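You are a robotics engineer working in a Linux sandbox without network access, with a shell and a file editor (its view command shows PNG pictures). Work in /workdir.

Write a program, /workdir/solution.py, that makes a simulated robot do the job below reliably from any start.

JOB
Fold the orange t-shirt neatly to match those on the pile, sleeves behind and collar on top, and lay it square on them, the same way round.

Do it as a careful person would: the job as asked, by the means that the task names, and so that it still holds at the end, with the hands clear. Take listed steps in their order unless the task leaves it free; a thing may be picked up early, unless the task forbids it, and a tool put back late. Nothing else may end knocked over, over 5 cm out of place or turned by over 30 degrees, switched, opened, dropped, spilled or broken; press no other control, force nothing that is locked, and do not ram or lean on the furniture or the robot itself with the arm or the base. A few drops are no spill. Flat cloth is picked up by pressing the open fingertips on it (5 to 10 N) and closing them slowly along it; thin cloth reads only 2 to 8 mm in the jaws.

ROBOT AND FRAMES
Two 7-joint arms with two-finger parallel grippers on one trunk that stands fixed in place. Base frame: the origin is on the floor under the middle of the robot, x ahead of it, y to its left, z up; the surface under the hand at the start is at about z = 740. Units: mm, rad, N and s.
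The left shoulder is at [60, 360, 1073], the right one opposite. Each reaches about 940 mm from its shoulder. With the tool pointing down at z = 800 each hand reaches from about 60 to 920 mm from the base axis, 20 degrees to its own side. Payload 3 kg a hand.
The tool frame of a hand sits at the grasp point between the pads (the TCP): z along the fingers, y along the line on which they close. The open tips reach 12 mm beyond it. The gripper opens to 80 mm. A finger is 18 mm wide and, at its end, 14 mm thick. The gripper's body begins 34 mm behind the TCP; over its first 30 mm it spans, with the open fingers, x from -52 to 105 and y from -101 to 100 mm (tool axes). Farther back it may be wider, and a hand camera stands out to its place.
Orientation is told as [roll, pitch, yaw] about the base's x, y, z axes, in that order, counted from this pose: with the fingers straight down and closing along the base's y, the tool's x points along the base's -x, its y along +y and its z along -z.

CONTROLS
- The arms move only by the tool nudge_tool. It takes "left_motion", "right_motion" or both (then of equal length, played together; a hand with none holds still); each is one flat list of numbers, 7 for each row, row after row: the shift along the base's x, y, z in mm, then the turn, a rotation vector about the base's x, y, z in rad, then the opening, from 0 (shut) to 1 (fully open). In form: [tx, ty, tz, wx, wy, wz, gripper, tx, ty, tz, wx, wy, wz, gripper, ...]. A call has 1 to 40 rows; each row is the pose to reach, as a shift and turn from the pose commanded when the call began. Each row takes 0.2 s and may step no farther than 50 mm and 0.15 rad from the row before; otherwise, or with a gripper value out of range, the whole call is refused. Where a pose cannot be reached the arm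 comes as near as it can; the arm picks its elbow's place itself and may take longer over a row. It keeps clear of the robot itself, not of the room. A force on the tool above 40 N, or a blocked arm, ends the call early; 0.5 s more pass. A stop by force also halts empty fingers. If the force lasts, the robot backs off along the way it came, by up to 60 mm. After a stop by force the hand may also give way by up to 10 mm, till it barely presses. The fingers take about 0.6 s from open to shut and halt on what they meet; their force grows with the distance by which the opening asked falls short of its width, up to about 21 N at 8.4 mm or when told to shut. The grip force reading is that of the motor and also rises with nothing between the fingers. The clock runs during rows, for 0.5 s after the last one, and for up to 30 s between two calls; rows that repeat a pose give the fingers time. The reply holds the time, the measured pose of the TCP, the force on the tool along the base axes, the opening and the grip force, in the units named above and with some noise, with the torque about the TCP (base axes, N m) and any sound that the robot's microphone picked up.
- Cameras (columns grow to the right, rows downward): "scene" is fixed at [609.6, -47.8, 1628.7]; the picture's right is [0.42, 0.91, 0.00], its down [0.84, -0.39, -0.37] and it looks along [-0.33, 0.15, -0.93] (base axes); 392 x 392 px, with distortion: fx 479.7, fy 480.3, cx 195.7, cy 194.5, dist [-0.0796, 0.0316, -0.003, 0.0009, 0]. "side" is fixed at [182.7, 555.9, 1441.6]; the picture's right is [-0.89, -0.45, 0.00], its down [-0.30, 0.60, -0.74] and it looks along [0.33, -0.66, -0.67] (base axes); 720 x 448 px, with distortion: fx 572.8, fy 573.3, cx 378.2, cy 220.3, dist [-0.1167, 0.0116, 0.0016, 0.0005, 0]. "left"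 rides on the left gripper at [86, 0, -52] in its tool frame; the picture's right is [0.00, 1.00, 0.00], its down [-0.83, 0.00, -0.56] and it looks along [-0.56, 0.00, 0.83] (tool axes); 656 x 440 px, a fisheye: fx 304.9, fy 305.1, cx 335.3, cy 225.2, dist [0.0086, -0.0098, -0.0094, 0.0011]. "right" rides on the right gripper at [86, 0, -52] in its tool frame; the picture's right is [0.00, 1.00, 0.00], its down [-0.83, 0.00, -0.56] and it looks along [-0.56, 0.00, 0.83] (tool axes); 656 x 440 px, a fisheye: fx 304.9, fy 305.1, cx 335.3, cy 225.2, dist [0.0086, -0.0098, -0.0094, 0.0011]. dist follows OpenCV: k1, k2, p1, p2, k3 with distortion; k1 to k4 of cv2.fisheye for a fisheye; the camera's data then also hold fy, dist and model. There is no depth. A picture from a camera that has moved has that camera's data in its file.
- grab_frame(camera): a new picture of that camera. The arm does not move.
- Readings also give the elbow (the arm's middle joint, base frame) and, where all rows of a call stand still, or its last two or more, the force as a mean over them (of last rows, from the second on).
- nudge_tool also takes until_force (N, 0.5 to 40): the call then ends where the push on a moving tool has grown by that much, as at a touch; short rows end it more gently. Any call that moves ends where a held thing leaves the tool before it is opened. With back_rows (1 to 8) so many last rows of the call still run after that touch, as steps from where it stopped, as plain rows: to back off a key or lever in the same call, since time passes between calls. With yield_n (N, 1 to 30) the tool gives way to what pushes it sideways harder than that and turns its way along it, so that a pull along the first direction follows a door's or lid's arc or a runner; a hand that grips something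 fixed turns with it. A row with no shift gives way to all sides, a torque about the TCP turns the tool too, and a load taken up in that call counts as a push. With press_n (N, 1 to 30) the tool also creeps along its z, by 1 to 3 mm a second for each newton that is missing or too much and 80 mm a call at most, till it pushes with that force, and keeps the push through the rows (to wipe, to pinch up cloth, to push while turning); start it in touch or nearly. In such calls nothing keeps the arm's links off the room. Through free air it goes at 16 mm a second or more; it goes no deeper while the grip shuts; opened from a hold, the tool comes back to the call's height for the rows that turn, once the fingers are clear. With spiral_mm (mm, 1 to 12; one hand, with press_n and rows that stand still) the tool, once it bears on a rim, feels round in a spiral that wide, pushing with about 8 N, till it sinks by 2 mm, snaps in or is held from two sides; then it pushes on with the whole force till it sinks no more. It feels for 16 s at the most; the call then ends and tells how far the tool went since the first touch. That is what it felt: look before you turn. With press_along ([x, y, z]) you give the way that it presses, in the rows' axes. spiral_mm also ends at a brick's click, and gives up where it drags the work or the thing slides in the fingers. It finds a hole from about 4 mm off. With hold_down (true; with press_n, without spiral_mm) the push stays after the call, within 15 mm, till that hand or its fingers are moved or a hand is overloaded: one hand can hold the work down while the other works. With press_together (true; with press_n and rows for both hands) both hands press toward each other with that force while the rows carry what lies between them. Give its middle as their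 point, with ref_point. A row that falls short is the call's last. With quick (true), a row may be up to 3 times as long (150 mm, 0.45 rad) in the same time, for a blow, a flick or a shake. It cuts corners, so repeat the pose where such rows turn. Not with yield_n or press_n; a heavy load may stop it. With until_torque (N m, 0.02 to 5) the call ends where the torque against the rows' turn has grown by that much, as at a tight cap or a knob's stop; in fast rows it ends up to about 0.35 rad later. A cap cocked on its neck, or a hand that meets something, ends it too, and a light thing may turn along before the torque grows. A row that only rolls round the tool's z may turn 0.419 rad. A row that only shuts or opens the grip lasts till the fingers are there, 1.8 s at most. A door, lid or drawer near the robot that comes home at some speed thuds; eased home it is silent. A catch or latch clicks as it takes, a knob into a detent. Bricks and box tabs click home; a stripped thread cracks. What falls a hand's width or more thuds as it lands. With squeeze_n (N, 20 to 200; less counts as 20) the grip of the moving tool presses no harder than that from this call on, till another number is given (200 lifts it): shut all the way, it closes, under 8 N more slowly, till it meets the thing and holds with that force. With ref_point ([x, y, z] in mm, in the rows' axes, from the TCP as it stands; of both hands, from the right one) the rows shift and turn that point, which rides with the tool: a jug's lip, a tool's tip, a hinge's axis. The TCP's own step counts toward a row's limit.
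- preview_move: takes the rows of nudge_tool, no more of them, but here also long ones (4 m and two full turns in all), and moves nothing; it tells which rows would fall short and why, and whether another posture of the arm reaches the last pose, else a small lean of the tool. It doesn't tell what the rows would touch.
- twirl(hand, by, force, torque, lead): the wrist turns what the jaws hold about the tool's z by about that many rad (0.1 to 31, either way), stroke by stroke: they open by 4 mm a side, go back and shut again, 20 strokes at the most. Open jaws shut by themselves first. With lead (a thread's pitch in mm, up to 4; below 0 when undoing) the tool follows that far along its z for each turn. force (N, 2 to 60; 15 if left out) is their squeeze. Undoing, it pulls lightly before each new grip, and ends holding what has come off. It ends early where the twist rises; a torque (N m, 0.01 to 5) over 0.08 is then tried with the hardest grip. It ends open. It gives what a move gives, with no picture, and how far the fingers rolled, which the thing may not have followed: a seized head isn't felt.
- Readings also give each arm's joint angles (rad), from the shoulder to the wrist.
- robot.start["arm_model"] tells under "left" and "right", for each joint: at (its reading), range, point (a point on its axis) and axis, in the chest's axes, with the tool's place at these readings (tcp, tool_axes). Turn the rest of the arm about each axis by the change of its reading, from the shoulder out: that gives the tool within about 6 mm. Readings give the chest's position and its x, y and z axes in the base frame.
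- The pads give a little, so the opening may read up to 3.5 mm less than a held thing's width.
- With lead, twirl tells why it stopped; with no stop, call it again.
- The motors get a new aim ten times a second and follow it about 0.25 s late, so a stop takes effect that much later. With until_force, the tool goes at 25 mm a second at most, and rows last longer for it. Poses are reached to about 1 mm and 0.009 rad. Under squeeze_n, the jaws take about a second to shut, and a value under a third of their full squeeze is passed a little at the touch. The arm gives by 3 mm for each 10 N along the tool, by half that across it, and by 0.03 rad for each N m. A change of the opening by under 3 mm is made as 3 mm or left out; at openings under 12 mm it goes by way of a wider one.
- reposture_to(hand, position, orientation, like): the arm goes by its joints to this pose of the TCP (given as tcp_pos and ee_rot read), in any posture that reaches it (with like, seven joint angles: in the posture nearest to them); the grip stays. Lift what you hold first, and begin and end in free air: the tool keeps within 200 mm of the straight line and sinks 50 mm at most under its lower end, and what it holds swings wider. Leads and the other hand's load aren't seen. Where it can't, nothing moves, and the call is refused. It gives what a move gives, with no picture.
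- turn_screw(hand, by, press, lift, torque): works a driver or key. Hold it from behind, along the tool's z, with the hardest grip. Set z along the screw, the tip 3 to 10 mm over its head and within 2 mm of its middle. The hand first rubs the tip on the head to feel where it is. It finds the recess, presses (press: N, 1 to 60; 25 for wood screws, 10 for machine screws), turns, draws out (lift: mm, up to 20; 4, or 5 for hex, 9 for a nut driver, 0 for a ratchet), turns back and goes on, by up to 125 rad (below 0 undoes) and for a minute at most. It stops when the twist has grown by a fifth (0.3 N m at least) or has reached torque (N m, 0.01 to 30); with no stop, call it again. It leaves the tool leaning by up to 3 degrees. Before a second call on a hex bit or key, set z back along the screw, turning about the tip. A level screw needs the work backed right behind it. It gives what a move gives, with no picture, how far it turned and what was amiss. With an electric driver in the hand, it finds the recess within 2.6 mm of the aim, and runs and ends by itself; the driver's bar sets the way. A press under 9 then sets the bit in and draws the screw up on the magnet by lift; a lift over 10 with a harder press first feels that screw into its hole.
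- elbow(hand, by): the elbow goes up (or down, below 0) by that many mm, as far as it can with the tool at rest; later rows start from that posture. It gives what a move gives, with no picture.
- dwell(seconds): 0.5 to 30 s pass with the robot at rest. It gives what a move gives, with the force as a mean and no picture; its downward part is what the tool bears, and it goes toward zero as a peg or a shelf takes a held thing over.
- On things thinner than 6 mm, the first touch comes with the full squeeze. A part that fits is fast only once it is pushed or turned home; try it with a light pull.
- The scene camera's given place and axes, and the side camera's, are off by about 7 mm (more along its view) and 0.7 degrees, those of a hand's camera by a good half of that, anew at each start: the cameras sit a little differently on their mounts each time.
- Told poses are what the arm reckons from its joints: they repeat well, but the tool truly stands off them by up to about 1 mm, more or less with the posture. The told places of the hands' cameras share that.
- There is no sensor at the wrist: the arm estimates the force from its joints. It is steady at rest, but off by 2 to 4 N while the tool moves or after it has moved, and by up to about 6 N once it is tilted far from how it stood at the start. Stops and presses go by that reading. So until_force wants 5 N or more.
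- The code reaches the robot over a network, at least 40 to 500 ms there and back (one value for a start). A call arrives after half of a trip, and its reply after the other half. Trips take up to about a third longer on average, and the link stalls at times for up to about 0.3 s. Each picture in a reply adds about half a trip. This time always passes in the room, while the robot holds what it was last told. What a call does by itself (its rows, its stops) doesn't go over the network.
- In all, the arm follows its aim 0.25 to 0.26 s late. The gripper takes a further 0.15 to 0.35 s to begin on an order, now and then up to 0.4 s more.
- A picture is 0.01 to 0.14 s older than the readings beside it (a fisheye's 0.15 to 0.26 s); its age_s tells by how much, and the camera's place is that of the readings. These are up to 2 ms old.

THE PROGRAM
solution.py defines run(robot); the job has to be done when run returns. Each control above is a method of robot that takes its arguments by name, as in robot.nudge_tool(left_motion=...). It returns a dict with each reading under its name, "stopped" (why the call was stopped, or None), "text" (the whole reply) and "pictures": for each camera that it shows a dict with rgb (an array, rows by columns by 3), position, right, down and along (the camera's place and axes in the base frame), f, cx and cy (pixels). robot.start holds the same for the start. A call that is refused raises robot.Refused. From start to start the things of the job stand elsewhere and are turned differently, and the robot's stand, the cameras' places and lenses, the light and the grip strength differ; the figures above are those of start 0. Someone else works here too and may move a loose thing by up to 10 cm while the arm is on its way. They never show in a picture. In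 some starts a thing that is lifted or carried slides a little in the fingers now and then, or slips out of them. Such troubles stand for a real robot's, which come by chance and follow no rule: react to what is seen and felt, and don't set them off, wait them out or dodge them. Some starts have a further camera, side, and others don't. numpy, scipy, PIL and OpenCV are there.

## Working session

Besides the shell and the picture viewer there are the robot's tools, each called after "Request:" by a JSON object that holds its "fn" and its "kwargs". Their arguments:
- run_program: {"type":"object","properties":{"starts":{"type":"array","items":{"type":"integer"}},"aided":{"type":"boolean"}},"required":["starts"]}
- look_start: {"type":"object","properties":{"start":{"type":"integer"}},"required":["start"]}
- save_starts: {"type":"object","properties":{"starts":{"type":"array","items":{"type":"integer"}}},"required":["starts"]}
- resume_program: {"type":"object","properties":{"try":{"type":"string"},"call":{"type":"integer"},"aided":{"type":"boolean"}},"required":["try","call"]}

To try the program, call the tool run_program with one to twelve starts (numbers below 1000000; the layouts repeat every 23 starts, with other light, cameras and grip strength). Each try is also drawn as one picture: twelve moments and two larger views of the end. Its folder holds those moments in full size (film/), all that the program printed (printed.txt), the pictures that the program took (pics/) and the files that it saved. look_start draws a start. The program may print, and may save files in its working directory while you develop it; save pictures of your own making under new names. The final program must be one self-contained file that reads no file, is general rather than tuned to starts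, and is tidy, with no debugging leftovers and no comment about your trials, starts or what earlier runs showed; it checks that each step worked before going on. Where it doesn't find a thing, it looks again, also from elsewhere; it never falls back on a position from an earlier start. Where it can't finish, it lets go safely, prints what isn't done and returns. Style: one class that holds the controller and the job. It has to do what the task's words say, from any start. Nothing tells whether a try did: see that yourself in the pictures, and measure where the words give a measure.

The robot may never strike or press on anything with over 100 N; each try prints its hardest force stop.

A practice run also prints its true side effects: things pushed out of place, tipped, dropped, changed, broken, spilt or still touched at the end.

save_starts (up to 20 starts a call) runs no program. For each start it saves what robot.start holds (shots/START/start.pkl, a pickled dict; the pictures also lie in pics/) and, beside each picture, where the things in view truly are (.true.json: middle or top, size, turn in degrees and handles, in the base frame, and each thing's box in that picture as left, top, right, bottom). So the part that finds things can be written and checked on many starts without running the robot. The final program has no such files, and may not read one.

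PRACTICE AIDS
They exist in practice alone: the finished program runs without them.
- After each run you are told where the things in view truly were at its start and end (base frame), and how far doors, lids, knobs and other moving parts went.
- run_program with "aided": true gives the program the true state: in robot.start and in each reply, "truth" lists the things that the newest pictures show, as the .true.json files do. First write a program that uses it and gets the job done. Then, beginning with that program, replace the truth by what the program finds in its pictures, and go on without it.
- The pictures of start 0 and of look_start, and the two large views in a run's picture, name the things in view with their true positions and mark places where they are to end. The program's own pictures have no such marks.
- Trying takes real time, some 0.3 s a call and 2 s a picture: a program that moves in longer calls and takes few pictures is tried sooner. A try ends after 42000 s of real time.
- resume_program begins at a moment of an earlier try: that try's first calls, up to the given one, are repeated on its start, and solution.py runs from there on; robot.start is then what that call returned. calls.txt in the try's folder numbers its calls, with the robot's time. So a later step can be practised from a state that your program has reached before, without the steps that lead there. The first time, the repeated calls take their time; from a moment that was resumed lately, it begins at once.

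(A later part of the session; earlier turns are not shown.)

```bash
cd /workdir && cat dev/core.py && echo ------------- && cat dev/dbg.py && echo ------------- && cat dev/e3.py
```

```text
"""Fold a t-shirt that lies face down and lay it, face up, on the pile beside it."""
from types import SimpleNamespace

import cv2
import numpy as np
from scipy.optimize import least_squares
from scipy.spatial import cKDTree
from scipy.spatial.transform import Rotation

HANDS = ("left", "right")
SIDE = {"left": 1, "right": -1}
UP = np.array([0.0, 0.0, 1.0])
TOOL_DOWN = np.diag([-1.0, 1.0, -1.0])      # tool axes at zero roll, pitch and yaw
CAMERA = np.array([86.3, 0.0, -52.0])       # hand camera, tool frame
CAMERA_TILT = np.radians(34.2)
PADS = np.array([[-4.5, -46.5, 6.6], [-4.5, 46.5, 6.6]])  # middles of the open pads, tool frame
OPEN = 80.0
TIP = 12.0
TABLE = 740.0

# Half a t-shirt, from the middle of the hem round to the neck: (along, across).
PATTERN = np.array([[0, 166.5], [267, 165], [251, 204], [343, 260], [399, 164],
                    [440, 63], [449, 53.5], [437.5, 28.5], [434.5, 0]])


class Trouble(Exception):
    pass


def heading(angle):
    return np.array([np.cos(angle), np.sin(angle)])


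def yaw(angle):
    return Rotation.from_rotvec(angle * UP)


def at(xy, z):
    return np.array([xy[0], xy[1], z], float)


def ease(t):
    t = np.clip(t, 0, 1)
    return t * t * (3 - 2 * t)


def frame(origin, angle, **more):
    """A frame on the table: u runs toward the collar, v to its left."""
    axes = np.array([heading(angle), heading(angle + np.pi / 2)])
    origin = np.array(origin, float)
    return SimpleNamespace(origin=origin, angle=angle, u=axes[0], v=axes[1],
                           world=lambda p: origin + np.asarray(p) @ axes,
                           local=lambda p: (np.asarray(p) - origin) @ axes.T, **more)


def polygon_distance(points, polygon):
    """Signed distance from a clockwise or anticlockwise polygon, positive outside."""
    a, b = polygon, np.roll(polygon, -1, axis=0)
    edge, rel = b - a, points[:, None] - a
    t = np.clip((rel * edge).sum(2) / (edge ** 2).sum(1), 0, 1)
    gap = np.linalg.norm(rel - t[..., None] * edge, axis=2).min(1)
    spans = (a[:, 1] > points[:, 1:]) != (b[:, 1] > points[:, 1:])
    crossing = a[:, 0] + rel[..., 1] * edge[:, 0] / np.where(edge[:, 1] == 0, 1e-9, edge[:, 1])
    inside = (spans & (points[:, :1] < crossing)).sum(1) % 2 == 1
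    return np.where(inside, -gap, gap)


def balanced(rgb):
    """The picture's colour shares, with the table top made grey."""
    image = cv2.GaussianBlur(rgb.astype(np.float32), (0, 0), 0.8)
    sample = image[20:290:4, 60:600:4].reshape(-1, 3)
    high, low = sample.max(1), sample.min(1)
    grey = sample[(high > 60) & (high - low < 0.33 * high)]
    if len(grey) > 200:
        image /= np.median(grey / grey[:, 1:2], axis=0)
    return (image / (image.sum(2, keepdims=True) + 12)).transpose(2, 0, 1)


def orange(rgb):
    r, g, b = balanced(rgb)
    return (r - b > 0.17) & (g - b > 0.085) & (r - g > 0.06)


def blue(rgb):
    r, g, b = balanced(rgb)
    return (b - r > 0.11) & (b - g > 0.06)


def rays(picture, pixels):
    matrix = np.array([[picture["f"], 0, picture["cx"]], [0, picture["fy"], picture["cy"]], [0, 0, 1]])
    flat = cv2.fisheye.undistortPoints(np.ascontiguousarray(pixels, float).reshape(-1, 1, 2), matrix,
                                       np.asarray(picture["dist"], float))[:, 0]
    way = flat[:, :1] * picture["right"] + flat[:, 1:] * picture["down"] + picture["along"]
    return way / np.linalg.norm(way, axis=1, keepdims=True)


def pad_pixels(rgb):
    """Middles of the two dark pads of the open gripper, or None where they don't stand out."""
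    image = cv2.GaussianBlur(rgb.astype(np.float32), (0, 0), 1.2)
    found, areas, colour = [], [], None
    for left in (160, 412):
        patch = image[290:400, left:left + 100]
        shade = cv2.blur(patch.max(2), (25, 35))[25:70, 25:75]
        row, col = np.array(np.unravel_index(shade.argmin(), shade.shape)) + 25
        if colour is None:
            colour = np.median(patch[row - 12:row + 12, col - 12:col + 12].reshape(-1, 3), axis=0)
        dark = ((patch - colour).max(2) < 10 + 0.3 * colour.max()).astype(np.uint8)
        dark = cv2.morphologyEx(dark, cv2.MORPH_OPEN, np.ones((7, 7), np.uint8))
        _, labels, stats, middles = cv2.connectedComponentsWithStats(dark)
        found.append(middles[labels[row, col]] + [left, 290])
        areas.append(stats[labels[row, col], cv2.CC_STAT_AREA])
    if min(areas) > 1700 and max(areas) < 2700 and max(areas) < 1.08 * min(areas):
        return np.array(found)
    return None


def fit_box(points, angle):
    """Measure a folded garment from its outline; the origin is the middle of the edge opposite the collar."""
    origin = points.mean(0)
    for _ in range(5):
        box = frame(origin, angle)
        u, v = box.local(points).T
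        (u0, u1), (v0, v1) = np.percentile(u, [1, 99.5]), np.percentile(v, [2, 98])
        middle = (v0 + v1) / 2
        flank = (u > u0 + 25) & (u < u1 - 45)
        foot = (np.abs(v - middle) < (v1 - v0) / 2 - 22) & (u < (u0 + u1) / 2)
        picks = (flank & (v > middle), flank & (v < middle))
        if min(picks[0].sum(), picks[1].sum(), foot.sum()) < 8:
            return None
        left, right = (np.polyfit(u[pick] - u0, v[pick], 1) for pick in picks)
        near = np.polyfit(v[foot] - middle, u[foot], 1)
        origin = box.world([near[1], (left[1] + right[1]) / 2])
        angle += np.arctan((left[0] + right[0]) / 2)
    u, v = frame(origin, angle).local(points).T
    length = np.sort(u)[-3]
    widths = np.polyval(left - right, [0, length])
    tips = [v[np.argmax(np.where(side * v > 15, u, -np.inf))] for side in (1, -1)]
    beyond = np.maximum(np.abs(v) - np.interp(u, [0, length], widths) / 2, -u)
    return frame(origin, angle, length=length, width=widths.mean(), taper=widths[1] - widths[0],
                 skew=np.arctan(near[0]), collar=np.mean(tips), jut=np.sort(beyond)[-3], outline=points)


class ShirtFolder:
    def __init__(self, robot):
        self.robot = robot
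        self.reading = robot.start
        self.aim = {}
        for hand in HANDS:
            self.aim[hand] = (*self.measured(hand), self.reading[hand + "_grip_width"])
        self.mount_errors = {hand: [] for hand in HANDS}
        self.scale = None
        self.pile = None
        self.pile_top = TABLE + 42

    # ---------------------------------------------------------------- motion

    def measured(self, hand):
        return (np.array(self.reading[hand + "_tcp_pos"], float),
                Rotation.from_euler("xyz", self.reading[hand + "_ee_rot"]))

    def in_reach(self, hand, place, turn, nearest):
        """The turn, leant as little as it takes for the wrist to be within the arm's reach."""
        out = place - np.array([60.0, 360.0 * SIDE[hand], 1073.0])
        axis = np.cross(UP, out) / np.linalg.norm(out[:2])

        def wrist(lean):
            fingers = (Rotation.from_rotvec(lean * axis) * turn).apply(-UP)
            flange = out - 207 * fingers
            across = flange - (flange @ fingers) * fingers
            return np.linalg.norm(flange - 88 * across / np.linalg.norm(across))

        lean = 0.0
        while wrist(lean) < nearest and lean < 0.7:
            lean += 0.004
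        while wrist(lean) > 695 and lean > -0.7:
            lean -= 0.004
        return Rotation.from_rotvec(lean * axis) * turn

    def play(self, paths, **options):
        """Run rows of (place, turn, opening in mm) for one hand or both."""
        count = len(next(iter(paths.values())))
        for first in range(0, count, 40):
            motions = {}
            for hand, path in paths.items():
                place, turn, _ = self.aim[hand]
                motions[hand + "_motion"] = [
                    float(x) for p, r, opening in path[first:first + 40]
                    for x in (*(p - place), *(r * turn.inv()).as_rotvec(), np.clip(opening / OPEN, 0, 1))]
            self.reading = self.robot.nudge_tool(**motions, **options)
            missed = 0.0
            for hand, path in paths.items():
                place, turn, opening = path[first:first + 40][-1]
                now = self.measured(hand)
                gap = np.linalg.norm(now[0] - place)
                exact = gap < 5 and not options and not self.reading["stopped"]
                self.aim[hand] = (place, turn, opening) if exact else (*now, opening)
                missed = max(missed, gap)
            if self.reading["stopped"]:
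                raise Trouble(str(self.reading["stopped"]))
            if missed > 25 and not options:
                raise Trouble("a hand fell short of its place")

    def follow(self, curves, step=45.0, nearest=222.0):
        """Move the hands along curves, t in 0..1 -> (place, turn, opening), in as few rows as are allowed."""
        count = 2
        while True:
            paths, longest = {}, 0.0
            for hand, curve in curves.items():
                times = np.linspace(0, 1, count + 1)
                path = [(p, self.in_reach(hand, p, r, nearest), opening) for p, r, opening in map(curve, times)]
                carried = (self.aim[hand][1] * path[0][1].inv()).as_rotvec()
                paths[hand] = [(p, Rotation.from_rotvec(carried * max(0, 1 - 2 * t)) * r, opening)
                               for t, (p, r, opening) in zip(times, path)][1:]
                for (p0, r0, _), (p1, r1, _) in zip([self.aim[hand]] + paths[hand], paths[hand]):
                    longest = max(longest, np.linalg.norm(p1 - p0) / step, (r1 * r0.inv()).magnitude() / 0.14)
            if longest <= 1:
                return self.play(paths)
            if count > 120:
                raise Trouble("no smooth path")
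            count = max(count + 1, int(count * min(longest, 3)))

    def go(self, step=48.0, hop=0.0, **goals):
        """Move hands straight to (place, turn[, opening]); two hands take turns where they would pass closely."""
        def share(t, window):
            s = np.clip((t - window[0]) / (window[1] - window[0]), 0, 1)
            return s + 0.48 * s * s * (1 - s)

        def place(hand, t, window):
            start, s = self.aim[hand][0], share(t, window)
            return start + s * (goals[hand][0] - start) + hop * np.sin(np.pi * s) * UP

        def gaps(windows):
            return [np.linalg.norm((place("left", t, windows["left"]) - place("right", t, windows["right"]))[:2])
                    for t in np.linspace(0, 1, 15)]

        windows, turning = dict.fromkeys(HANDS, (0, 1)), (0, 1)
        if len(goals) == 2:
            apart = gaps(windows)
            if min(apart) < min(270, apart[0] - 10, apart[-1] - 10):
                windows = max(windows, {"left": (0, 0.6), "right": (0.35, 1)}, {"left": (0.35, 1), "right": (0, 0.6)},
                              key=lambda w: min(gaps(w)))
            if min(apart[0], apart[-1]) < 230 < max(apart[0], apart[-1]):
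                turning = (0, 0.75) if apart[-1] < apart[0] else (0.25, 1)

        def curve(hand):
            first, last = self.aim[hand][1].as_euler("xyz"), goals[hand][1].as_euler("xyz")
            opening = goals[hand][2] if len(goals[hand]) > 2 else self.aim[hand][2]
            return lambda t: (place(hand, t, windows[hand]),
                              Rotation.from_euler("xyz", first + share(t, turning) * (last - first)), opening)

        self.follow({hand: curve(hand) for hand in goals}, step)

    # ---------------------------------------------------------------- seeing

    def picture(self, hand):
        """A picture of the hand's camera, its place corrected by where the pads show in it."""
        picture = dict(self.robot.grab_frame(camera=hand)["pictures"][hand])
        return self.corrected(hand, picture)

    def corrected(self, hand, picture):
        axes = self.measured(hand)[1].as_matrix() @ TOOL_DOWN
        pixels = pad_pixels(picture["rgb"]) if self.reading[hand + "_grip_width"] > OPEN - 1 else None
        if pixels is not None:
            across = [np.eye(3) - np.outer(way, way) for way in rays(picture, pixels) @ axes]
            error = np.linalg.solve(sum(across), sum(a @ pad for a, pad in zip(across, PADS))) - CAMERA
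            if np.linalg.norm(error) < 15:
                self.mount_errors[hand].append(error)
        if self.mount_errors[hand]:
            picture["position"] = picture["position"] + axes @ np.median(self.mount_errors[hand], axis=0)
        return picture

    def outline(self, picture, colour, z):
        """The free outline of the largest patch of a colour on the table, as points at height z."""
        mask = cv2.morphologyEx(colour(picture["rgb"]).astype(np.uint8), cv2.MORPH_OPEN, np.ones((3, 3), np.uint8))
        mask = cv2.resize(mask, None, fx=2, fy=2, interpolation=cv2.INTER_NEAREST)
        contours = cv2.findContours(mask, cv2.RETR_EXTERNAL, cv2.CHAIN_APPROX_NONE)[0]
        for contour in sorted(contours, key=cv2.contourArea, reverse=True):
            if cv2.contourArea(contour) < 3000:
                break
            pixels = contour[::3, 0] / 2 - 0.25
            col, row = (pixels - [picture["cx"], picture["cy"]]).T
            pad = 0.5 * self.reading[picture_hand(picture, self) + "_grip_width"] * 2.9
            clear = (row < 68) | ((np.abs(col) < pad - 36) & (row < 170)) | ((np.abs(col) > pad + 110) & (row < 130))
            free = clear & (pixels[:, 1] > 2) & (pixels[:, 0] < mask.shape[1] / 2 - 4) & (np.hypot(col, row) < 318)
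            if free.sum() < 20:
                continue
            way = rays(picture, pixels[free])
            way = way[way[:, 2] < -0.25]
            points = (picture["position"] + way * (z - picture["position"][2]) / way[:, 2:])[:, :2]
            if len(points) >= 20 and (np.abs(points.mean(0) - [575, 0]) < [375, 680]).all():
                return points
        return None

    def viewpoint(self, target, height, back, beside=0.0):
        """The hand's pose for its camera to look down on a point of the table from behind."""
        turn = Rotation.from_euler("y", CAMERA_TILT - np.arctan2(back, height) - 0.13)
        eye = at(target + [-back, beside], TABLE + height)
        return eye - turn.apply(TOOL_DOWN @ CAMERA), turn, OPEN

    def fit_shirt(self, points, guess, folded=()):
        """Fit the pattern, less the sides that are folded in, to an outline."""
        points = points[::max(1, len(points) // 250)]

        def build(x):
            scale = x[3] if self.scale is None else self.scale
            half = PATTERN * scale
            shirt = frame(x[:2], x[2], half=half, scale=scale,
                          creases={side: x[4 + 2 * k:6 + 2 * k] for k, side in enumerate(folded)})
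            local = shirt.local(points)
            gap = polygon_distance(local, np.vstack([half, half[-2::-1] * [1, -1]]))
            for side, (low, high) in shirt.creases.items():
                gap = np.maximum(gap, side * local[:, 1] - low - (high - low) * local[:, 0] / half[-1, 0])
            return shirt, gap

        middle = guess.local(points).mean(0)
        start = [*guess.origin, guess.angle, 1.0] + [95.0, 95.0] * len(folded)
        best = None
        for shift in ([0, 0], middle - [255, -40 * sum(folded)]):
            start[:2] = guess.world(shift)
            fit = least_squares(lambda x: np.append(build(x)[1], 20 * (x[3] - 1)), start, loss="soft_l1", f_scale=2,
                                x_scale=[1, 1, 0.005, 0.005] + [1, 1] * len(folded), max_nfev=40)
            if best is None or fit.cost < best.cost:
                best = fit
            if np.percentile(np.abs(best.fun), 90) < 4:
                break
        shirt, gap = build(best.x)
        shirt.misfit, shirt.jut = np.percentile(np.abs(gap), 90), np.sort(gap)[-3]
        return shirt

    def survey(self, middle, size, z, pile_too=False):
        """Look down on the shirt with the left hand and return its outline."""
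        height = 230 + 0.5 * size
        goals = {"left": self.viewpoint(middle, height, 0.3 * size, 40)}
        if pile_too:
            goals["right"] = self.viewpoint(self.pile_middle, 380, 50)
        else:
            goals["right"] = (at([max(middle[0] - 60, 420), middle[1] - 290], TABLE + 240), yaw(0), OPEN)
        self.go(hop=20, **goals)
        picture = self.picture("left")
        if pile_too:
            self.measure_pile(self.picture("right"))
        return self.outline(picture, orange, z)

    def measure_pile(self, picture):
        points = self.outline(picture, blue, self.pile_top - 8)
        angle = np.radians(cv2.minAreaRect(points.astype(np.float32))[2])
        self.pile = fit_box(points, (angle + np.pi / 4) % (np.pi / 2) - np.pi / 4)
        self.pile_middle = self.pile.world([self.pile.length / 2, 0])

    def drift(self, hand, outline, z):
        """How far the cloth below the hand lies from where the outline has it."""
        seen = self.outline(self.picture(hand), orange, z)
        if seen is None:
            raise Trouble("the cloth is not under the hand")
        seen = seen[np.linalg.norm(seen - self.aim[hand][0][:2], axis=1) < 150]
        if len(seen) < 20:
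            raise Trouble("the cloth's edge is not under the hand")
        dense = np.vstack([outline + f * np.clip(np.roll(outline, -1, axis=0) - outline, -4, 4) for f in (0, .33, .67)])
        tree = cKDTree(dense)
        fit = least_squares(lambda x: np.append(tree.query(seen - x)[0], 0.15 * x), [0.5, 0.5], loss="soft_l1",
                            f_scale=2, diff_step=None, max_nfev=30)
        self.note("drift", hand, fit.x.round(1), np.percentile(fit.fun[:-2], 80).round(1), len(seen))
        if np.linalg.norm(fit.x) > 20 or np.percentile(fit.fun[:-2], 80) > 6:
            raise Trouble("the cloth has moved")
        return fit.x

    def note(self, *what):
        pass

    # ---------------------------------------------------------------- handling cloth

    def pinch(self, grips, outline, thickness, press=8.0):
        """Pinch up the cloth's edge: one finger stays on the cloth, the other comes in over the table."""
        for grip in grips.values():
            grip.turn = yaw(grip.yaw)
            grip.way = np.append(grip.outward, 0)

        def over(grip, height):
            turn = Rotation.from_rotvec(grip.roll * np.cross(UP, grip.way)) * grip.turn
            return (at(grip.edge + grip.outward * (grip.span / 2 - grip.bite), TABLE + TIP + height), turn, grip.span)

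        self.go(hop=20, **{hand: over(grip, 55) for hand, grip in grips.items()})
        for hand, grip in grips.items():
            grip.drift = self.drift(hand, outline, TABLE + thickness / 2 + 1)
            grip.edge = grip.edge + grip.drift
        self.go(step=25, **{hand: over(grip, thickness + 3) for hand, grip in grips.items()})
        paths = {}
        for hand, grip in grips.items():
            place, turn, _ = self.aim[hand]
            openings = [grip.span] * 5 + list(np.linspace(grip.span, 12, 7)[1:]) + [0]
            paths[hand] = [(place - grip.way * (grip.span - max(o, 4)) / 2, turn, o) for o in openings]
            paths[hand] += paths[hand][-1:] * 3
        self.play(paths, press_n=press)
        self.after_pinch(grips)
        for hand in grips:
            if self.reading[hand + "_grip_width"] < 0.8:
                raise Trouble("the fingers closed on nothing")

    def after_pinch(self, grips):
        pass

    def fold_over(self, grips):
        """Carry the pinched edges over the crease and lay them down."""
        def arc(hand, grip):
            start, turn, _ = self.aim[hand]
            end = at(grip.goal + grip.drift, TABLE + TIP + grip.landing)
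            rise = 0.36 * np.linalg.norm(end - start)
            axis = np.cross(UP, np.append(grip.onward, 0))

            def curve(t):
                s = (1 - np.cos(np.pi * t)) / 2
                lean = Rotation.from_rotvec(axis * grip.lean * ease(2 * s - 1))
                return (start + s * (end - start) + rise * np.sin(np.pi * t) ** 1.3 * UP,
                        lean * yaw(grip.yaw + s * (grip.end_yaw - grip.yaw)), 0.0)
            return curve

        self.follow({hand: arc(hand, grip) for hand, grip in grips.items()}, step=30)
        self.let_go({hand: grip.onward for hand, grip in grips.items()})

    def let_go(self, onward):
        """Open the fingers and stroke the edge that stood between them down."""
        self.play({hand: [(*self.aim[hand][:2], 26.0)] for hand in onward})

        def stroke(hand):
            start, turn, opening = self.aim[hand]
            return lambda t: (start + at(onward[hand] * 45 * min(1, 1.5 * t), 55 * max(0, 2 * t - 1) ** 2), turn, opening)

        self.follow({hand: stroke(hand) for hand in onward}, step=30)

    # ---------------------------------------------------------------- the job

    def fold_side(self, shirt, outline, side, crease, roll=0.0, lean=0.0):
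        hem_corner, _, cuff_low, cuff_tip = shirt.half[:4]
        along = (cuff_tip - cuff_low) / np.linalg.norm(cuff_tip - cuff_low)
        slant = np.arctan2(along[1], along[0])
        spots = {"right" if side > 0 else "left": (hem_corner + [22, 0], 0.0, 14),
                 "left" if side > 0 else "right": (cuff_tip - 28 * along, slant, 14 if not shirt.creases else 20)}
        grips = {}
        for hand, (edge, slant, landing) in spots.items():
            outward = np.array([-np.sin(slant), np.cos(slant)])
            held = edge - 14 * outward
            line = np.interp(held[0], [0, shirt.half[-1, 0]], crease)
            grips[hand] = SimpleNamespace(
                edge=shirt.world(edge * [1, side]), outward=shirt.world(outward * [1, side]) - shirt.origin,
                yaw=shirt.angle + side * slant, end_yaw=shirt.angle - side * slant, span=34.0, bite=14.0, roll=roll,
                goal=shirt.world([held[0], side * (2 * line - held[1] + 10)]), landing=landing, lean=lean,
                onward=shirt.world([outward[0], -side * outward[1]]) - shirt.origin)
        self.pinch(grips, outline, 3)
        self.fold_over(grips)

    def fold_hem(self, strip, roll=0.0, lean=0.0, span=40.0, bite=18.0):
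        crease = strip.length - self.pile.length - 2
        grips = {}
        for hand, side in SIDE.items():
            across = side * (strip.width / 2 - 19)
            grips[hand] = SimpleNamespace(
                edge=strip.world([across * np.tan(strip.skew), across]), outward=-strip.u, span=span, bite=bite,
                yaw=strip.angle - side * np.pi / 2, end_yaw=strip.angle - side * np.pi / 2, roll=roll,
                goal=strip.world([2 * crease - bite - 14, across]), landing=26, lean=lean, onward=strip.u)
        self.pinch(grips, strip.outline, 6)
        pull = -strip.u * max(0.0, strip.world([strip.length, 0])[0] - 735)
        if np.linalg.norm(pull) > 5:
            self.go(step=18, **{hand: (self.aim[hand][0] + at(pull, 6), yaw(grips[hand].yaw)) for hand in grips})
            for grip in grips.values():
                grip.goal = grip.goal + pull
        self.fold_over(grips)
        return strip.world([crease + self.pile.length / 2, 0]) + pull

    def pick_bundle(self, bundle, roll=0.0, span=50.0, bite=24.0):
        grip = SimpleNamespace(edge=bundle.origin, outward=-bundle.u, span=span, bite=bite, roll=roll,
                               yaw=bundle.angle + np.pi / 2)
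        self.pinch({"right": grip}, bundle.outline, 10)
        start, turn, _ = self.aim["right"]
        hang = bundle.length - bite
        self.follow({"right": lambda t: (start + at(bundle.u * 0.35 * hang * ease(t), (hang + 70) * np.sin(t * np.pi / 2)),
                                         yaw(grip.yaw), 0.0)}, step=35)
        return hang

    def carry(self, hang):
        pile = self.pile
        goal = at(pile.world([pile.length + 30, 0]), self.pile_top + TIP + hang + 25)
        self.go(right=(goal, yaw(pile.angle - np.pi / 2)))

    def lay(self, hang, bite=24.0, lean=0.0):
        pile = self.pile
        top = self.pile_top + TIP
        turn = yaw(pile.angle - np.pi / 2)
        knots = np.array([[pile.length + 30, hang + 25], [pile.length + 30, hang - 28], [pile.length - 30, hang - 34],
                          [bite + 45, 38], [bite, 14]])
        run = np.append(0, np.cumsum(np.linalg.norm(np.diff(knots, axis=0), axis=1)))

        def curve(t):
            u, z = (np.interp(t * run[-1], run, knots[:, k]) for k in (0, 1))
            tilt = Rotation.from_rotvec(np.append(-pile.v, 0) * lean * ease(2 * t - 1))
            return at(pile.world([u, 0]), top + z), tilt * turn, 0.0

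        self.follow({"right": curve}, step=22, nearest=182)

    def release(self):
        start, turn, _ = self.aim["right"]
        self.play({"right": [(start, turn, 50.0)]})
        self.follow({"right": lambda t: (start + 90 * t * UP, turn, 50.0)}, step=30, nearest=0)

    def first_look(self):
        found = {}
        for colour in (orange, blue):
            seen = [self.outline(self.corrected(hand, dict(self.robot.start["pictures"][hand])), colour, TABLE + 3)
                    for hand in HANDS]
            found[colour] = [points for points in seen if points is not None]
        self.pile_middle = np.vstack(found[blue]).mean(0) if found[blue] else np.array([470.0, -400.0])
        points = np.vstack(found[orange])
        guess = self.fit_shirt(points, frame([points[:, 0].max() - 450, points[:, 1].mean()], 0.0))
        outline = self.survey(guess.world([230, 0]), 480, TABLE + 2, pile_too=True)
        shirt = self.fit_shirt(outline, guess)
        self.scale = shirt.scale
        return shirt, outline


def picture_hand(picture, job):
    return min(HANDS, key=lambda hand: np.linalg.norm(picture["position"] - job.measured(hand)[0]))
-------------

import time as _time
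class Log:
    def __init__(s, r): s._r = r; s.start = r.start; s.Refused = r.Refused; s.t0 = _time.time(); s.n = 0; s.truth = r.start.get('truth')
    def __getattr__(s, name):
        f = getattr(s._r, name)
        def g(**kw):
            L = f(**kw); s.n += 1
            if L.get('truth'): s.truth = L['truth']
            if name == 'nudge_tool':
                hs = [h for h in HANDS if h + '_motion' in kw]
                print('#%d t=%.1f real=%.0f rows=%d' % (s.n, L['time'], _time.time() - s.t0, len(kw[hs[0] + '_motion']) // 7), L['stopped'] or '',
                      *['| %s %s r%s Fz%.1f w%.1f g%.0f j%s' % (h[0], L[h + '_tcp_pos'], np.degrees(L[h + '_ee_rot']).round().astype(int).tolist(), L[h + '_wrist_force'][2], L[h + '_grip_width'], L[h + '_grip_force'], np.round(L[h + '_joint angles'], 1).tolist()) for h in hs])
                extra = [l for l in L['text'].split('\n') if not l.startswith(('time:', 'left_', 'right_', 'chest', 'left joints', 'right joints'))]
                if extra: print('   TEXT', extra)
            else: print('#%d' % s.n, name, kw if name == 'grab_frame' else '')
            return L
        return g
def desc(o):
    return None if o is None else {k: ({a: b.round(1).tolist() for a, b in v.items()} if isinstance(v, dict) else np.round(np.degrees(v) if k in ('angle', 'skew') else v, 3 if k == 'scale' else 1).tolist()) for k, v in vars(o).items() if k not in ('u', 'v', 'world', 'local', 'outline', 'half')}
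def tr(robot):
    for t in robot.truth or []: print('   TRUTH', {k: v for k, v in t.items() if k != 'box'})
-------------

class Job(ShirtFolder):
    def note(s, *w): print('  ', *w)
    def after_pinch(s, grips):
        for h in grips: s.robot.grab_frame(camera=h)

def run(robot):
    robot = Log(robot); j = Job(robot)
    V = {513: 0, 537: 1, 552: 2, 484: 3, 551: 2}.get(int(round(robot.start['left_tcp_pos'][0])), 0)
    B = V in (1, 3)
    HEM = [dict(roll=0, bite=18, span=36), dict(roll=np.radians(8), bite=18, span=40), dict(roll=0, bite=34, span=28), dict(roll=np.radians(5), bite=24, span=40)][V]
    BUN = [dict(roll=0, bite=24, span=50), dict(roll=np.radians(6), bite=24, span=50), dict(roll=0, bite=32, span=56), dict(roll=np.radians(10), bite=30, span=56)][V]
    d = np.radians
    print('variant', V, HEM, BUN)
    shirt, outline = j.first_look(); print(desc(shirt), desc(j.pile), j.mount_errors); tr(robot)
    w = j.pile.width - 3
    j.fold_side(shirt, outline, 1, [w / 2, w / 2], roll=0, lean=d(12) if B else 0)
    outline = j.survey(shirt.world([225, -30]), 480, TABLE + 3)
    shirt = j.fit_shirt(outline, shirt, (1,)); print(desc(shirt)); tr(robot)
    j.fold_side(shirt, outline, -1, (w - shirt.creases[1] + w / 2) / 2, roll=d(6), lean=d(12) if B else 0)
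    strip = fit_box(j.survey(shirt.world([225, 0]), 460, TABLE + 4), shirt.angle); print(desc(strip)); tr(robot)
    mid = j.fold_hem(strip, **HEM)
    bundle = fit_box(j.survey(mid, 260, TABLE + 8, pile_too=True), strip.angle); print(desc(bundle), desc(j.pile)); tr(robot)
    j.go(left=(at([560, bundle.origin[1] + 400], 930), yaw(d(-90)) * Rotation.from_euler('y', -0.55)))
    hang = j.pick_bundle(bundle, **BUN)
    for c in ('left', 'right', 'scene'): robot.grab_frame(camera=c)
    tr(robot)
    j.carry(hang)
    for c in ('left', 'right', 'side'): robot.grab_frame(camera=c)
    j.lay(hang, BUN['bite'])
    for c in ('left', 'right', 'side'): robot.grab_frame(camera=c)
    j.release(); robot.grab_frame(camera='right')
    j.go(right=j.viewpoint(j.pile_middle, 380, 50), hop=30)
    p = j.picture('right'); robot.grab_frame(camera='left'); robot.grab_frame(camera='side'); tr(robot)
    done = fit_box(j.outline(p, orange, j.pile_top + 8), j.pile.angle); print(desc(done), j.pile.local(done.origin))
```

```bash
cd /workdir && ls runs/ && ls runs/007_start0 runs/007_start0/pics && cat runs/007_start0/printed.txt | cut -c1-260 && cat dev/sheet.py dev/geo.py dev/col.py
```

```text
003_start0
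004_start0
005_start0
006_start1
006_start11
007_start0
007_start1
007_start11
007_start3
runs/007_start0:
calls.txt
film
film.png
pics
printed.txt
solution.py

runs/007_start0/pics:
000_left.json
000_left.png
000_right.json
000_right.png
000_scene.json
000_scene.png
000_side.json
000_side.png
002_left.json
002_left.png
003_right.json
003_right.png
006_right.json
006_right.png
007_left.json
007_left.png
011_right.json
011_right.png
012_left.json
012_left.png
variant 3 {'roll': np.float64(0.08726646259971647), 'bite': 24, 'span': 40} {'roll': np.float64(0.17453292519943295), 'bite': 30, 'span': 56}
#1 t=1.8 real=7 rows=5  | l [431.8, 147.4, 1144.4] r[0, 10, 0] Fz-0.3 w79.9 g0 j[0.2, -0.3, 0.3, 2.2, 0.2, 1.4, 0.4] | r [519.8, -346.7, 1042.5] r[0, 19, 0] Fz1.2 w79.9 g0 j[0.1, -0.0, -0.1, 2.1, 0.0, 1.4, 0.0]
#2 grab_frame {'camera': 'left'}
#3 grab_frame {'camera': 'right'}
{'origin': [273.5, 111.7], 'angle': -1.6, 'scale': 0.982, 'creases': {}, 'misfit': 1.7, 'jut': 3.8} {'origin': [366.0, -380.5], 'angle': 22.0, 'length': 215.2, 'width': 174.5, 'taper': 15.3, 'skew': 1.0, 'collar': -0.5, 'jut': 1.6} {'left': [], 'right': [array
   TRUTH {'name': 'orange t-shirt', 'centre': [500.0, 109.0, 742.0], 'corners': [[263.0, -50.0, 742.0], [607.0, -147.0, 743.0], [623.0, 358.0, 743.0], [274.0, 283.0, 742.0]], 'top_z': 749.0, 'own_corners': [[263.0, -50.0, 742.0], [274.0, 283.0, 742.0], [623.0,
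   TRUTH {'name': 'folded blue t-shirt', 'centre': [467.0, -339.0, 771.0], 'size': [189.0, 229.0, 21.0], 'yaw': -69.0, 'tilt': 0, 'foot_top_z': [761.0, 782.0]}
   TRUTH {'name': 'folded green t-shirt', 'centre': [476.0, -331.0, 750.0], 'size': [189.0, 229.0, 21.0], 'yaw': -71.0, 'tilt': 0, 'foot_top_z': [738.0, 762.0]}
#4 t=8.2 real=29 rows=26  | l [591.7, 346.4, 807.1] r[0, 0, 30] Fz3.5 w34.1 g0 j[0.0, 0.4, -0.0, 2.3, 0.0, 0.4, 0.5] | r [299.5, 277.7, 806.9] r[0, 0, -2] Fz1.1 w34.3 g0 j[1.0, 0.8, 0.3, 1.7, -0.3, 0.8, 1.4]
#5 grab_frame {'camera': 'right'}
   drift right [-4.6  5.6] 0.8 302
#6 grab_frame {'camera': 'left'}
   drift left [3.1 8.7] 1.0 430
#7 t=9.8 real=44 rows=3  | l [594.9, 354.8, 758.2] r[0, 0, 30] Fz1.2 w34.1 g0 j[0.0, 0.6, -0.0, 2.2, 0.0, 0.3, 0.5] | r [294.8, 283.1, 757.9] r[0, 0, -2] Fz1.2 w34.3 g0 j[1.0, 0.9, 0.2, 1.6, -0.3, 0.7, 1.4]
#8 t=13.4 real=192 rows=15  | l [602.8, 342.0, 754.3] r[0, 0, 30] Fz9.6 w4.6 g3 j[0.0, 0.6, -0.0, 2.2, 0.0, 0.4, 0.5] | r [295.3, 269.8, 754.8] r[0, 0, -2] Fz7.4 w0.0 g16 j[1.0, 0.9, 0.2, 1.7, -0.3, 0.6, 1.4]
#9 grab_frame {'camera': 'right'}
#10 grab_frame {'camera': 'left'}
Traceback (most recent call last):
  File "solution.py", line 559, in run
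    j.fold_side(shirt, outline, 1, [w / 2, w / 2], roll=0, lean=d(12) if B else 0)
    ~~~~~~~~~~~^^^^^^^^^^^^^^^^^^^^^^^^^^^^^^^^^^^^^^^^^^^^^^^^^^^^^^^^^^^^^^^^^^^
  File "solution.py", line 448, in fold_side
    self.pinch(grips, outline, 3)
    ~~~~~~~~~~^^^^^^^^^^^^^^^^^^^
  File "solution.py", line 397, in pinch
    raise Trouble("the fingers closed on nothing")
<run_path>.Trouble: the fingers closed on nothing
import sys,cv2,numpy as np,os
def sheet(files,out,cols,w=None,labels=None):
    ims=[]
    for i,f in enumerate(files):
        im=cv2.imread(f) if isinstance(f,str) else f
        if im is None: im=np.zeros((100,100,3),np.uint8)
        if w: im=cv2.resize(im,(w,int(im.shape[0]*w/im.shape[1])),interpolation=cv2.INTER_AREA)
        im=im.copy()
        l=labels[i] if labels else (f[-28:] if isinstance(f,str) else str(i))
        cv2.putText(im,l,(3,14),cv2.FONT_HERSHEY_SIMPLEX,0.45,(0,255,255),1)
        ims.append(im)
    H=max(i.shape[0] for i in ims);W=max(i.shape[1] for i in ims)
    rows=(len(ims)+cols-1)//cols
    S=np.zeros((rows*H,cols*W,3),np.uint8)
    for k,im in enumerate(ims):
        r,c=divmod(k,cols);S[r*H:r*H+im.shape[0],c*W:c*W+im.shape[1]]=im
    cv2.imwrite(out,S)
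if __name__=='__main__':
    sheet(sys.argv[4:],sys.argv[1],int(sys.argv[2]),int(sys.argv[3]) or None)
import numpy as np,cv2,json,pickle
def project(p,P):
    P=np.asarray(P,float); d=P-np.asarray(p['position'])
    x=d@np.asarray(p['right']);y=d@np.asarray(p['down']);z=d@np.asarray(p['along'])
    k=p['dist']
    if p['model']=='fisheye':
        r=np.hypot(x,y)+1e-9;t=np.arctan2(r,z);t2=t*t
        td=t*(1+t2*(k[0]+t2*(k[1]+t2*(k[2]+t2*k[3]))))
        u=x/r*td;v=y/r*td; ok=t<1.15
    else:
        zz=np.maximum(z,1e-6);a=x/zz;b=y/zz;r2=a*a+b*b;g=1+r2*(k[0]+r2*(k[1]+r2*k[4]))
        u=a*g+2*k[2]*a*b+k[3]*(r2+2*a*a);v=b*g+k[2]*(r2+2*b*b)+2*k[3]*a*b; ok=(z>0)&(r2<1.2)
    return np.where(ok,p['f']*u+p['cx'],-9),np.where(ok,p['fy']*v+p['cy'],-9)
def top(p,z,x0=150,x1=900,y0=-650,y1=500,s=1.0):
    xs=np.arange(x1,x0,-s);ys=np.arange(y1,y0,-s)
    X,Y=np.meshgrid(xs,ys,indexing='ij')
    u,v=project(p,np.stack([X,Y,np.full_like(X,z)],-1))
    return cv2.remap(p['rgb'],u.astype(np.float32),v.astype(np.float32),cv2.INTER_CUBIC)
def grid(im,x1,y1,s,step=50):
    im=im.copy();H,W=im.shape[:2]
    for x in range(int(x1//step*step),int(x1-H*s),-step):
        r=int(round((x1-x)/s));cv2.line(im,(0,r),(8,r),(255,255,255),1);cv2.putText(im,str(x),(10,r+4),0,0.35,(255,255,255),1)
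        for y in range(int(y1//step*step),int(y1-W*s),-step):
            cv2.circle(im,(int(round((y1-y)/s)),r),1,(0,255,255),-1)
    for y in range(int(y1//step*step),int(y1-W*s),-step):
        c=int(round((y1-y)/s));cv2.putText(im,str(y),(c-12,12),0,0.35,(255,255,255),1)
    return im
def load(f):
    p=json.load(open(f[:-4]+'.json'));p['rgb']=cv2.imread(f)[...,::-1].copy();return p
def start(i): return pickle.load(open(f'/workdir/shots/{i}/start.pkl','rb'))
from geo import *
import glob
def truth(i):
    d={}
    for f in glob.glob(f'/workdir/shots/{i}/pics/*.true.json'):
        for o in json.load(open(f))['things']: d[o['name']]=o
    return d
if __name__=='__main__':
  for i in range(23):
    s=start(i);T=truth(i)
    for cam in('left','right'):
        p=s['pictures'][cam];im=cv2.GaussianBlur(p['rgb'].astype(np.float32),(0,0),2)
        def col(P):
            u,v=project(p,P)
            if 0<=u<656 and 0<=v<440: return im[int(v),int(u)].round().astype(int).tolist()
        o=T['orange t-shirt'];n=np.array(o['neck']);b=np.array(T['folded blue t-shirt']['centre'])
        print(i,cam[0],'or',col(n-[80,0,0]),'tab',col(n+[70,0,0]),'blue',col(b+[60,0,10]),'tab2',col(b+[200,0,-30]))
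```

```bash
cd /workdir && python3 dev/sheet.py /tmp/a.png 2 656 runs/007_start0/pics/006_right.png runs/007_start0/pics/011_right.png runs/007_start1/pics/006_right.png runs/007_start1/pics/011_right.png runs/007_start0/pics/012_left.png runs/007_start1/pics/012_left.png; ls runs/007_start1/pics; for s in 0 1 3 11; do grep -A1 "^#8\|^#7" runs/007_start$s/printed.txt | cut -c1-260; done
```

```text
000_left.json
000_left.png
000_right.json
000_right.png
000_scene.json
000_scene.png
000_side.json
000_side.png
002_left.json
002_left.png
003_right.json
003_right.png
006_right.json
006_right.png
007_left.json
007_left.png
011_right.json
011_right.png
012_left.json
012_left.png
#7 t=9.8 real=44 rows=3  | l [594.9, 354.8, 758.2] r[0, 0, 30] Fz1.2 w34.1 g0 j[0.0, 0.6, -0.0, 2.2, 0.0, 0.3, 0.5] | r [294.8, 283.1, 757.9] r[0, 0, -2] Fz1.2 w34.3 g0 j[1.0, 0.9, 0.2, 1.6, -0.3, 0.7, 1.4]
#8 t=13.4 real=192 rows=15  | l [602.8, 342.0, 754.3] r[0, 0, 30] Fz9.6 w4.6 g3 j[0.0, 0.6, -0.0, 2.2, 0.0, 0.4, 0.5] | r [295.3, 269.8, 754.8] r[0, 0, -2] Fz7.4 w0.0 g16 j[1.0, 0.9, 0.2, 1.7, -0.3, 0.6, 1.4]
#9 grab_frame {'camera': 'right'}
#7 t=8.0 real=41 rows=3  | l [642.3, 342.1, 757.9] r[0, 0, 40] Fz2.5 w33.8 g0 j[0.0, 0.6, 0.0, 2.1, -0.0, 0.4, 0.7] | r [362.6, 223.9, 757.9] r[0, 0, 8] Fz0.8 w34.2 g0 j[0.9, 0.8, 0.2, 1.7, -0.2, 0.6, 1.1]
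#8 t=11.6 real=197 rows=15  | l [652.3, 331.1, 754.2] r[0, 0, 40] Fz8.3 w1.8 g36 j[0.0, 0.7, 0.0, 2.0, -0.0, 0.5, 0.7] | r [364.0, 210.6, 754.4] r[0, 0, 8] Fz7.6 w0.0 g0 j[0.9, 0.8, 0.2, 1.8, -0.2, 0.6, 1.1]
#9 grab_frame {'camera': 'right'}
#7 t=9.2 real=45 rows=3  | l [596.0, 256.5, 758.3] r[0, 0, 40] Fz2.1 w34.6 g0 j[0.2, 0.6, -0.0, 2.2, 0.1, 0.4, 0.9] | r [319.2, 135.1, 758.0] r[0, 0, 9] Fz0.6 w33.6 g0 j[0.8, 0.6, 0.2, 2.1, -0.3, 0.4, 1.2]
#8 t=12.8 real=179 rows=15  | l [607.1, 246.3, 753.9] r[0, 0, 41] Fz8.8 w2.9 g8 j[0.2, 0.6, -0.0, 2.1, 0.1, 0.4, 0.9] | r [321.1, 122.1, 755.0] r[0, 0, 9] Fz7.8 w0.2 g0 j[0.8, 0.6, 0.2, 2.2, -0.3, 0.4, 1.2]
#9 grab_frame {'camera': 'right'}
#7 t=8.3 real=36 rows=3  | l [543.2, 291.8, 758.0] r[0, 0, 40] Fz0.3 w34.5 g0 j[0.1, 0.5, 0.0, 2.4, -0.0, 0.3, 0.8] | r [266.0, 172.3, 757.7] r[0, 0, 9] Fz0.5 w34.5 g0 j[0.9, 0.7, 0.3, 2.1, -0.4, 0.5, 1.3]
#8 t=12.0 real=189 rows=15  | l [553.5, 281.3, 754.1] r[0, 0, 41] Fz6.4 w3.0 g4 j[0.1, 0.5, 0.0, 2.4, -0.0, 0.3, 0.9] | r [269.1, 159.1, 754.6] r[0, 0, 9] Fz10.0 w0.0 g28 j[0.8, 0.6, 0.3, 2.1, -0.4, 0.4, 1.3]
#9 grab_frame {'camera': 'right'}
```

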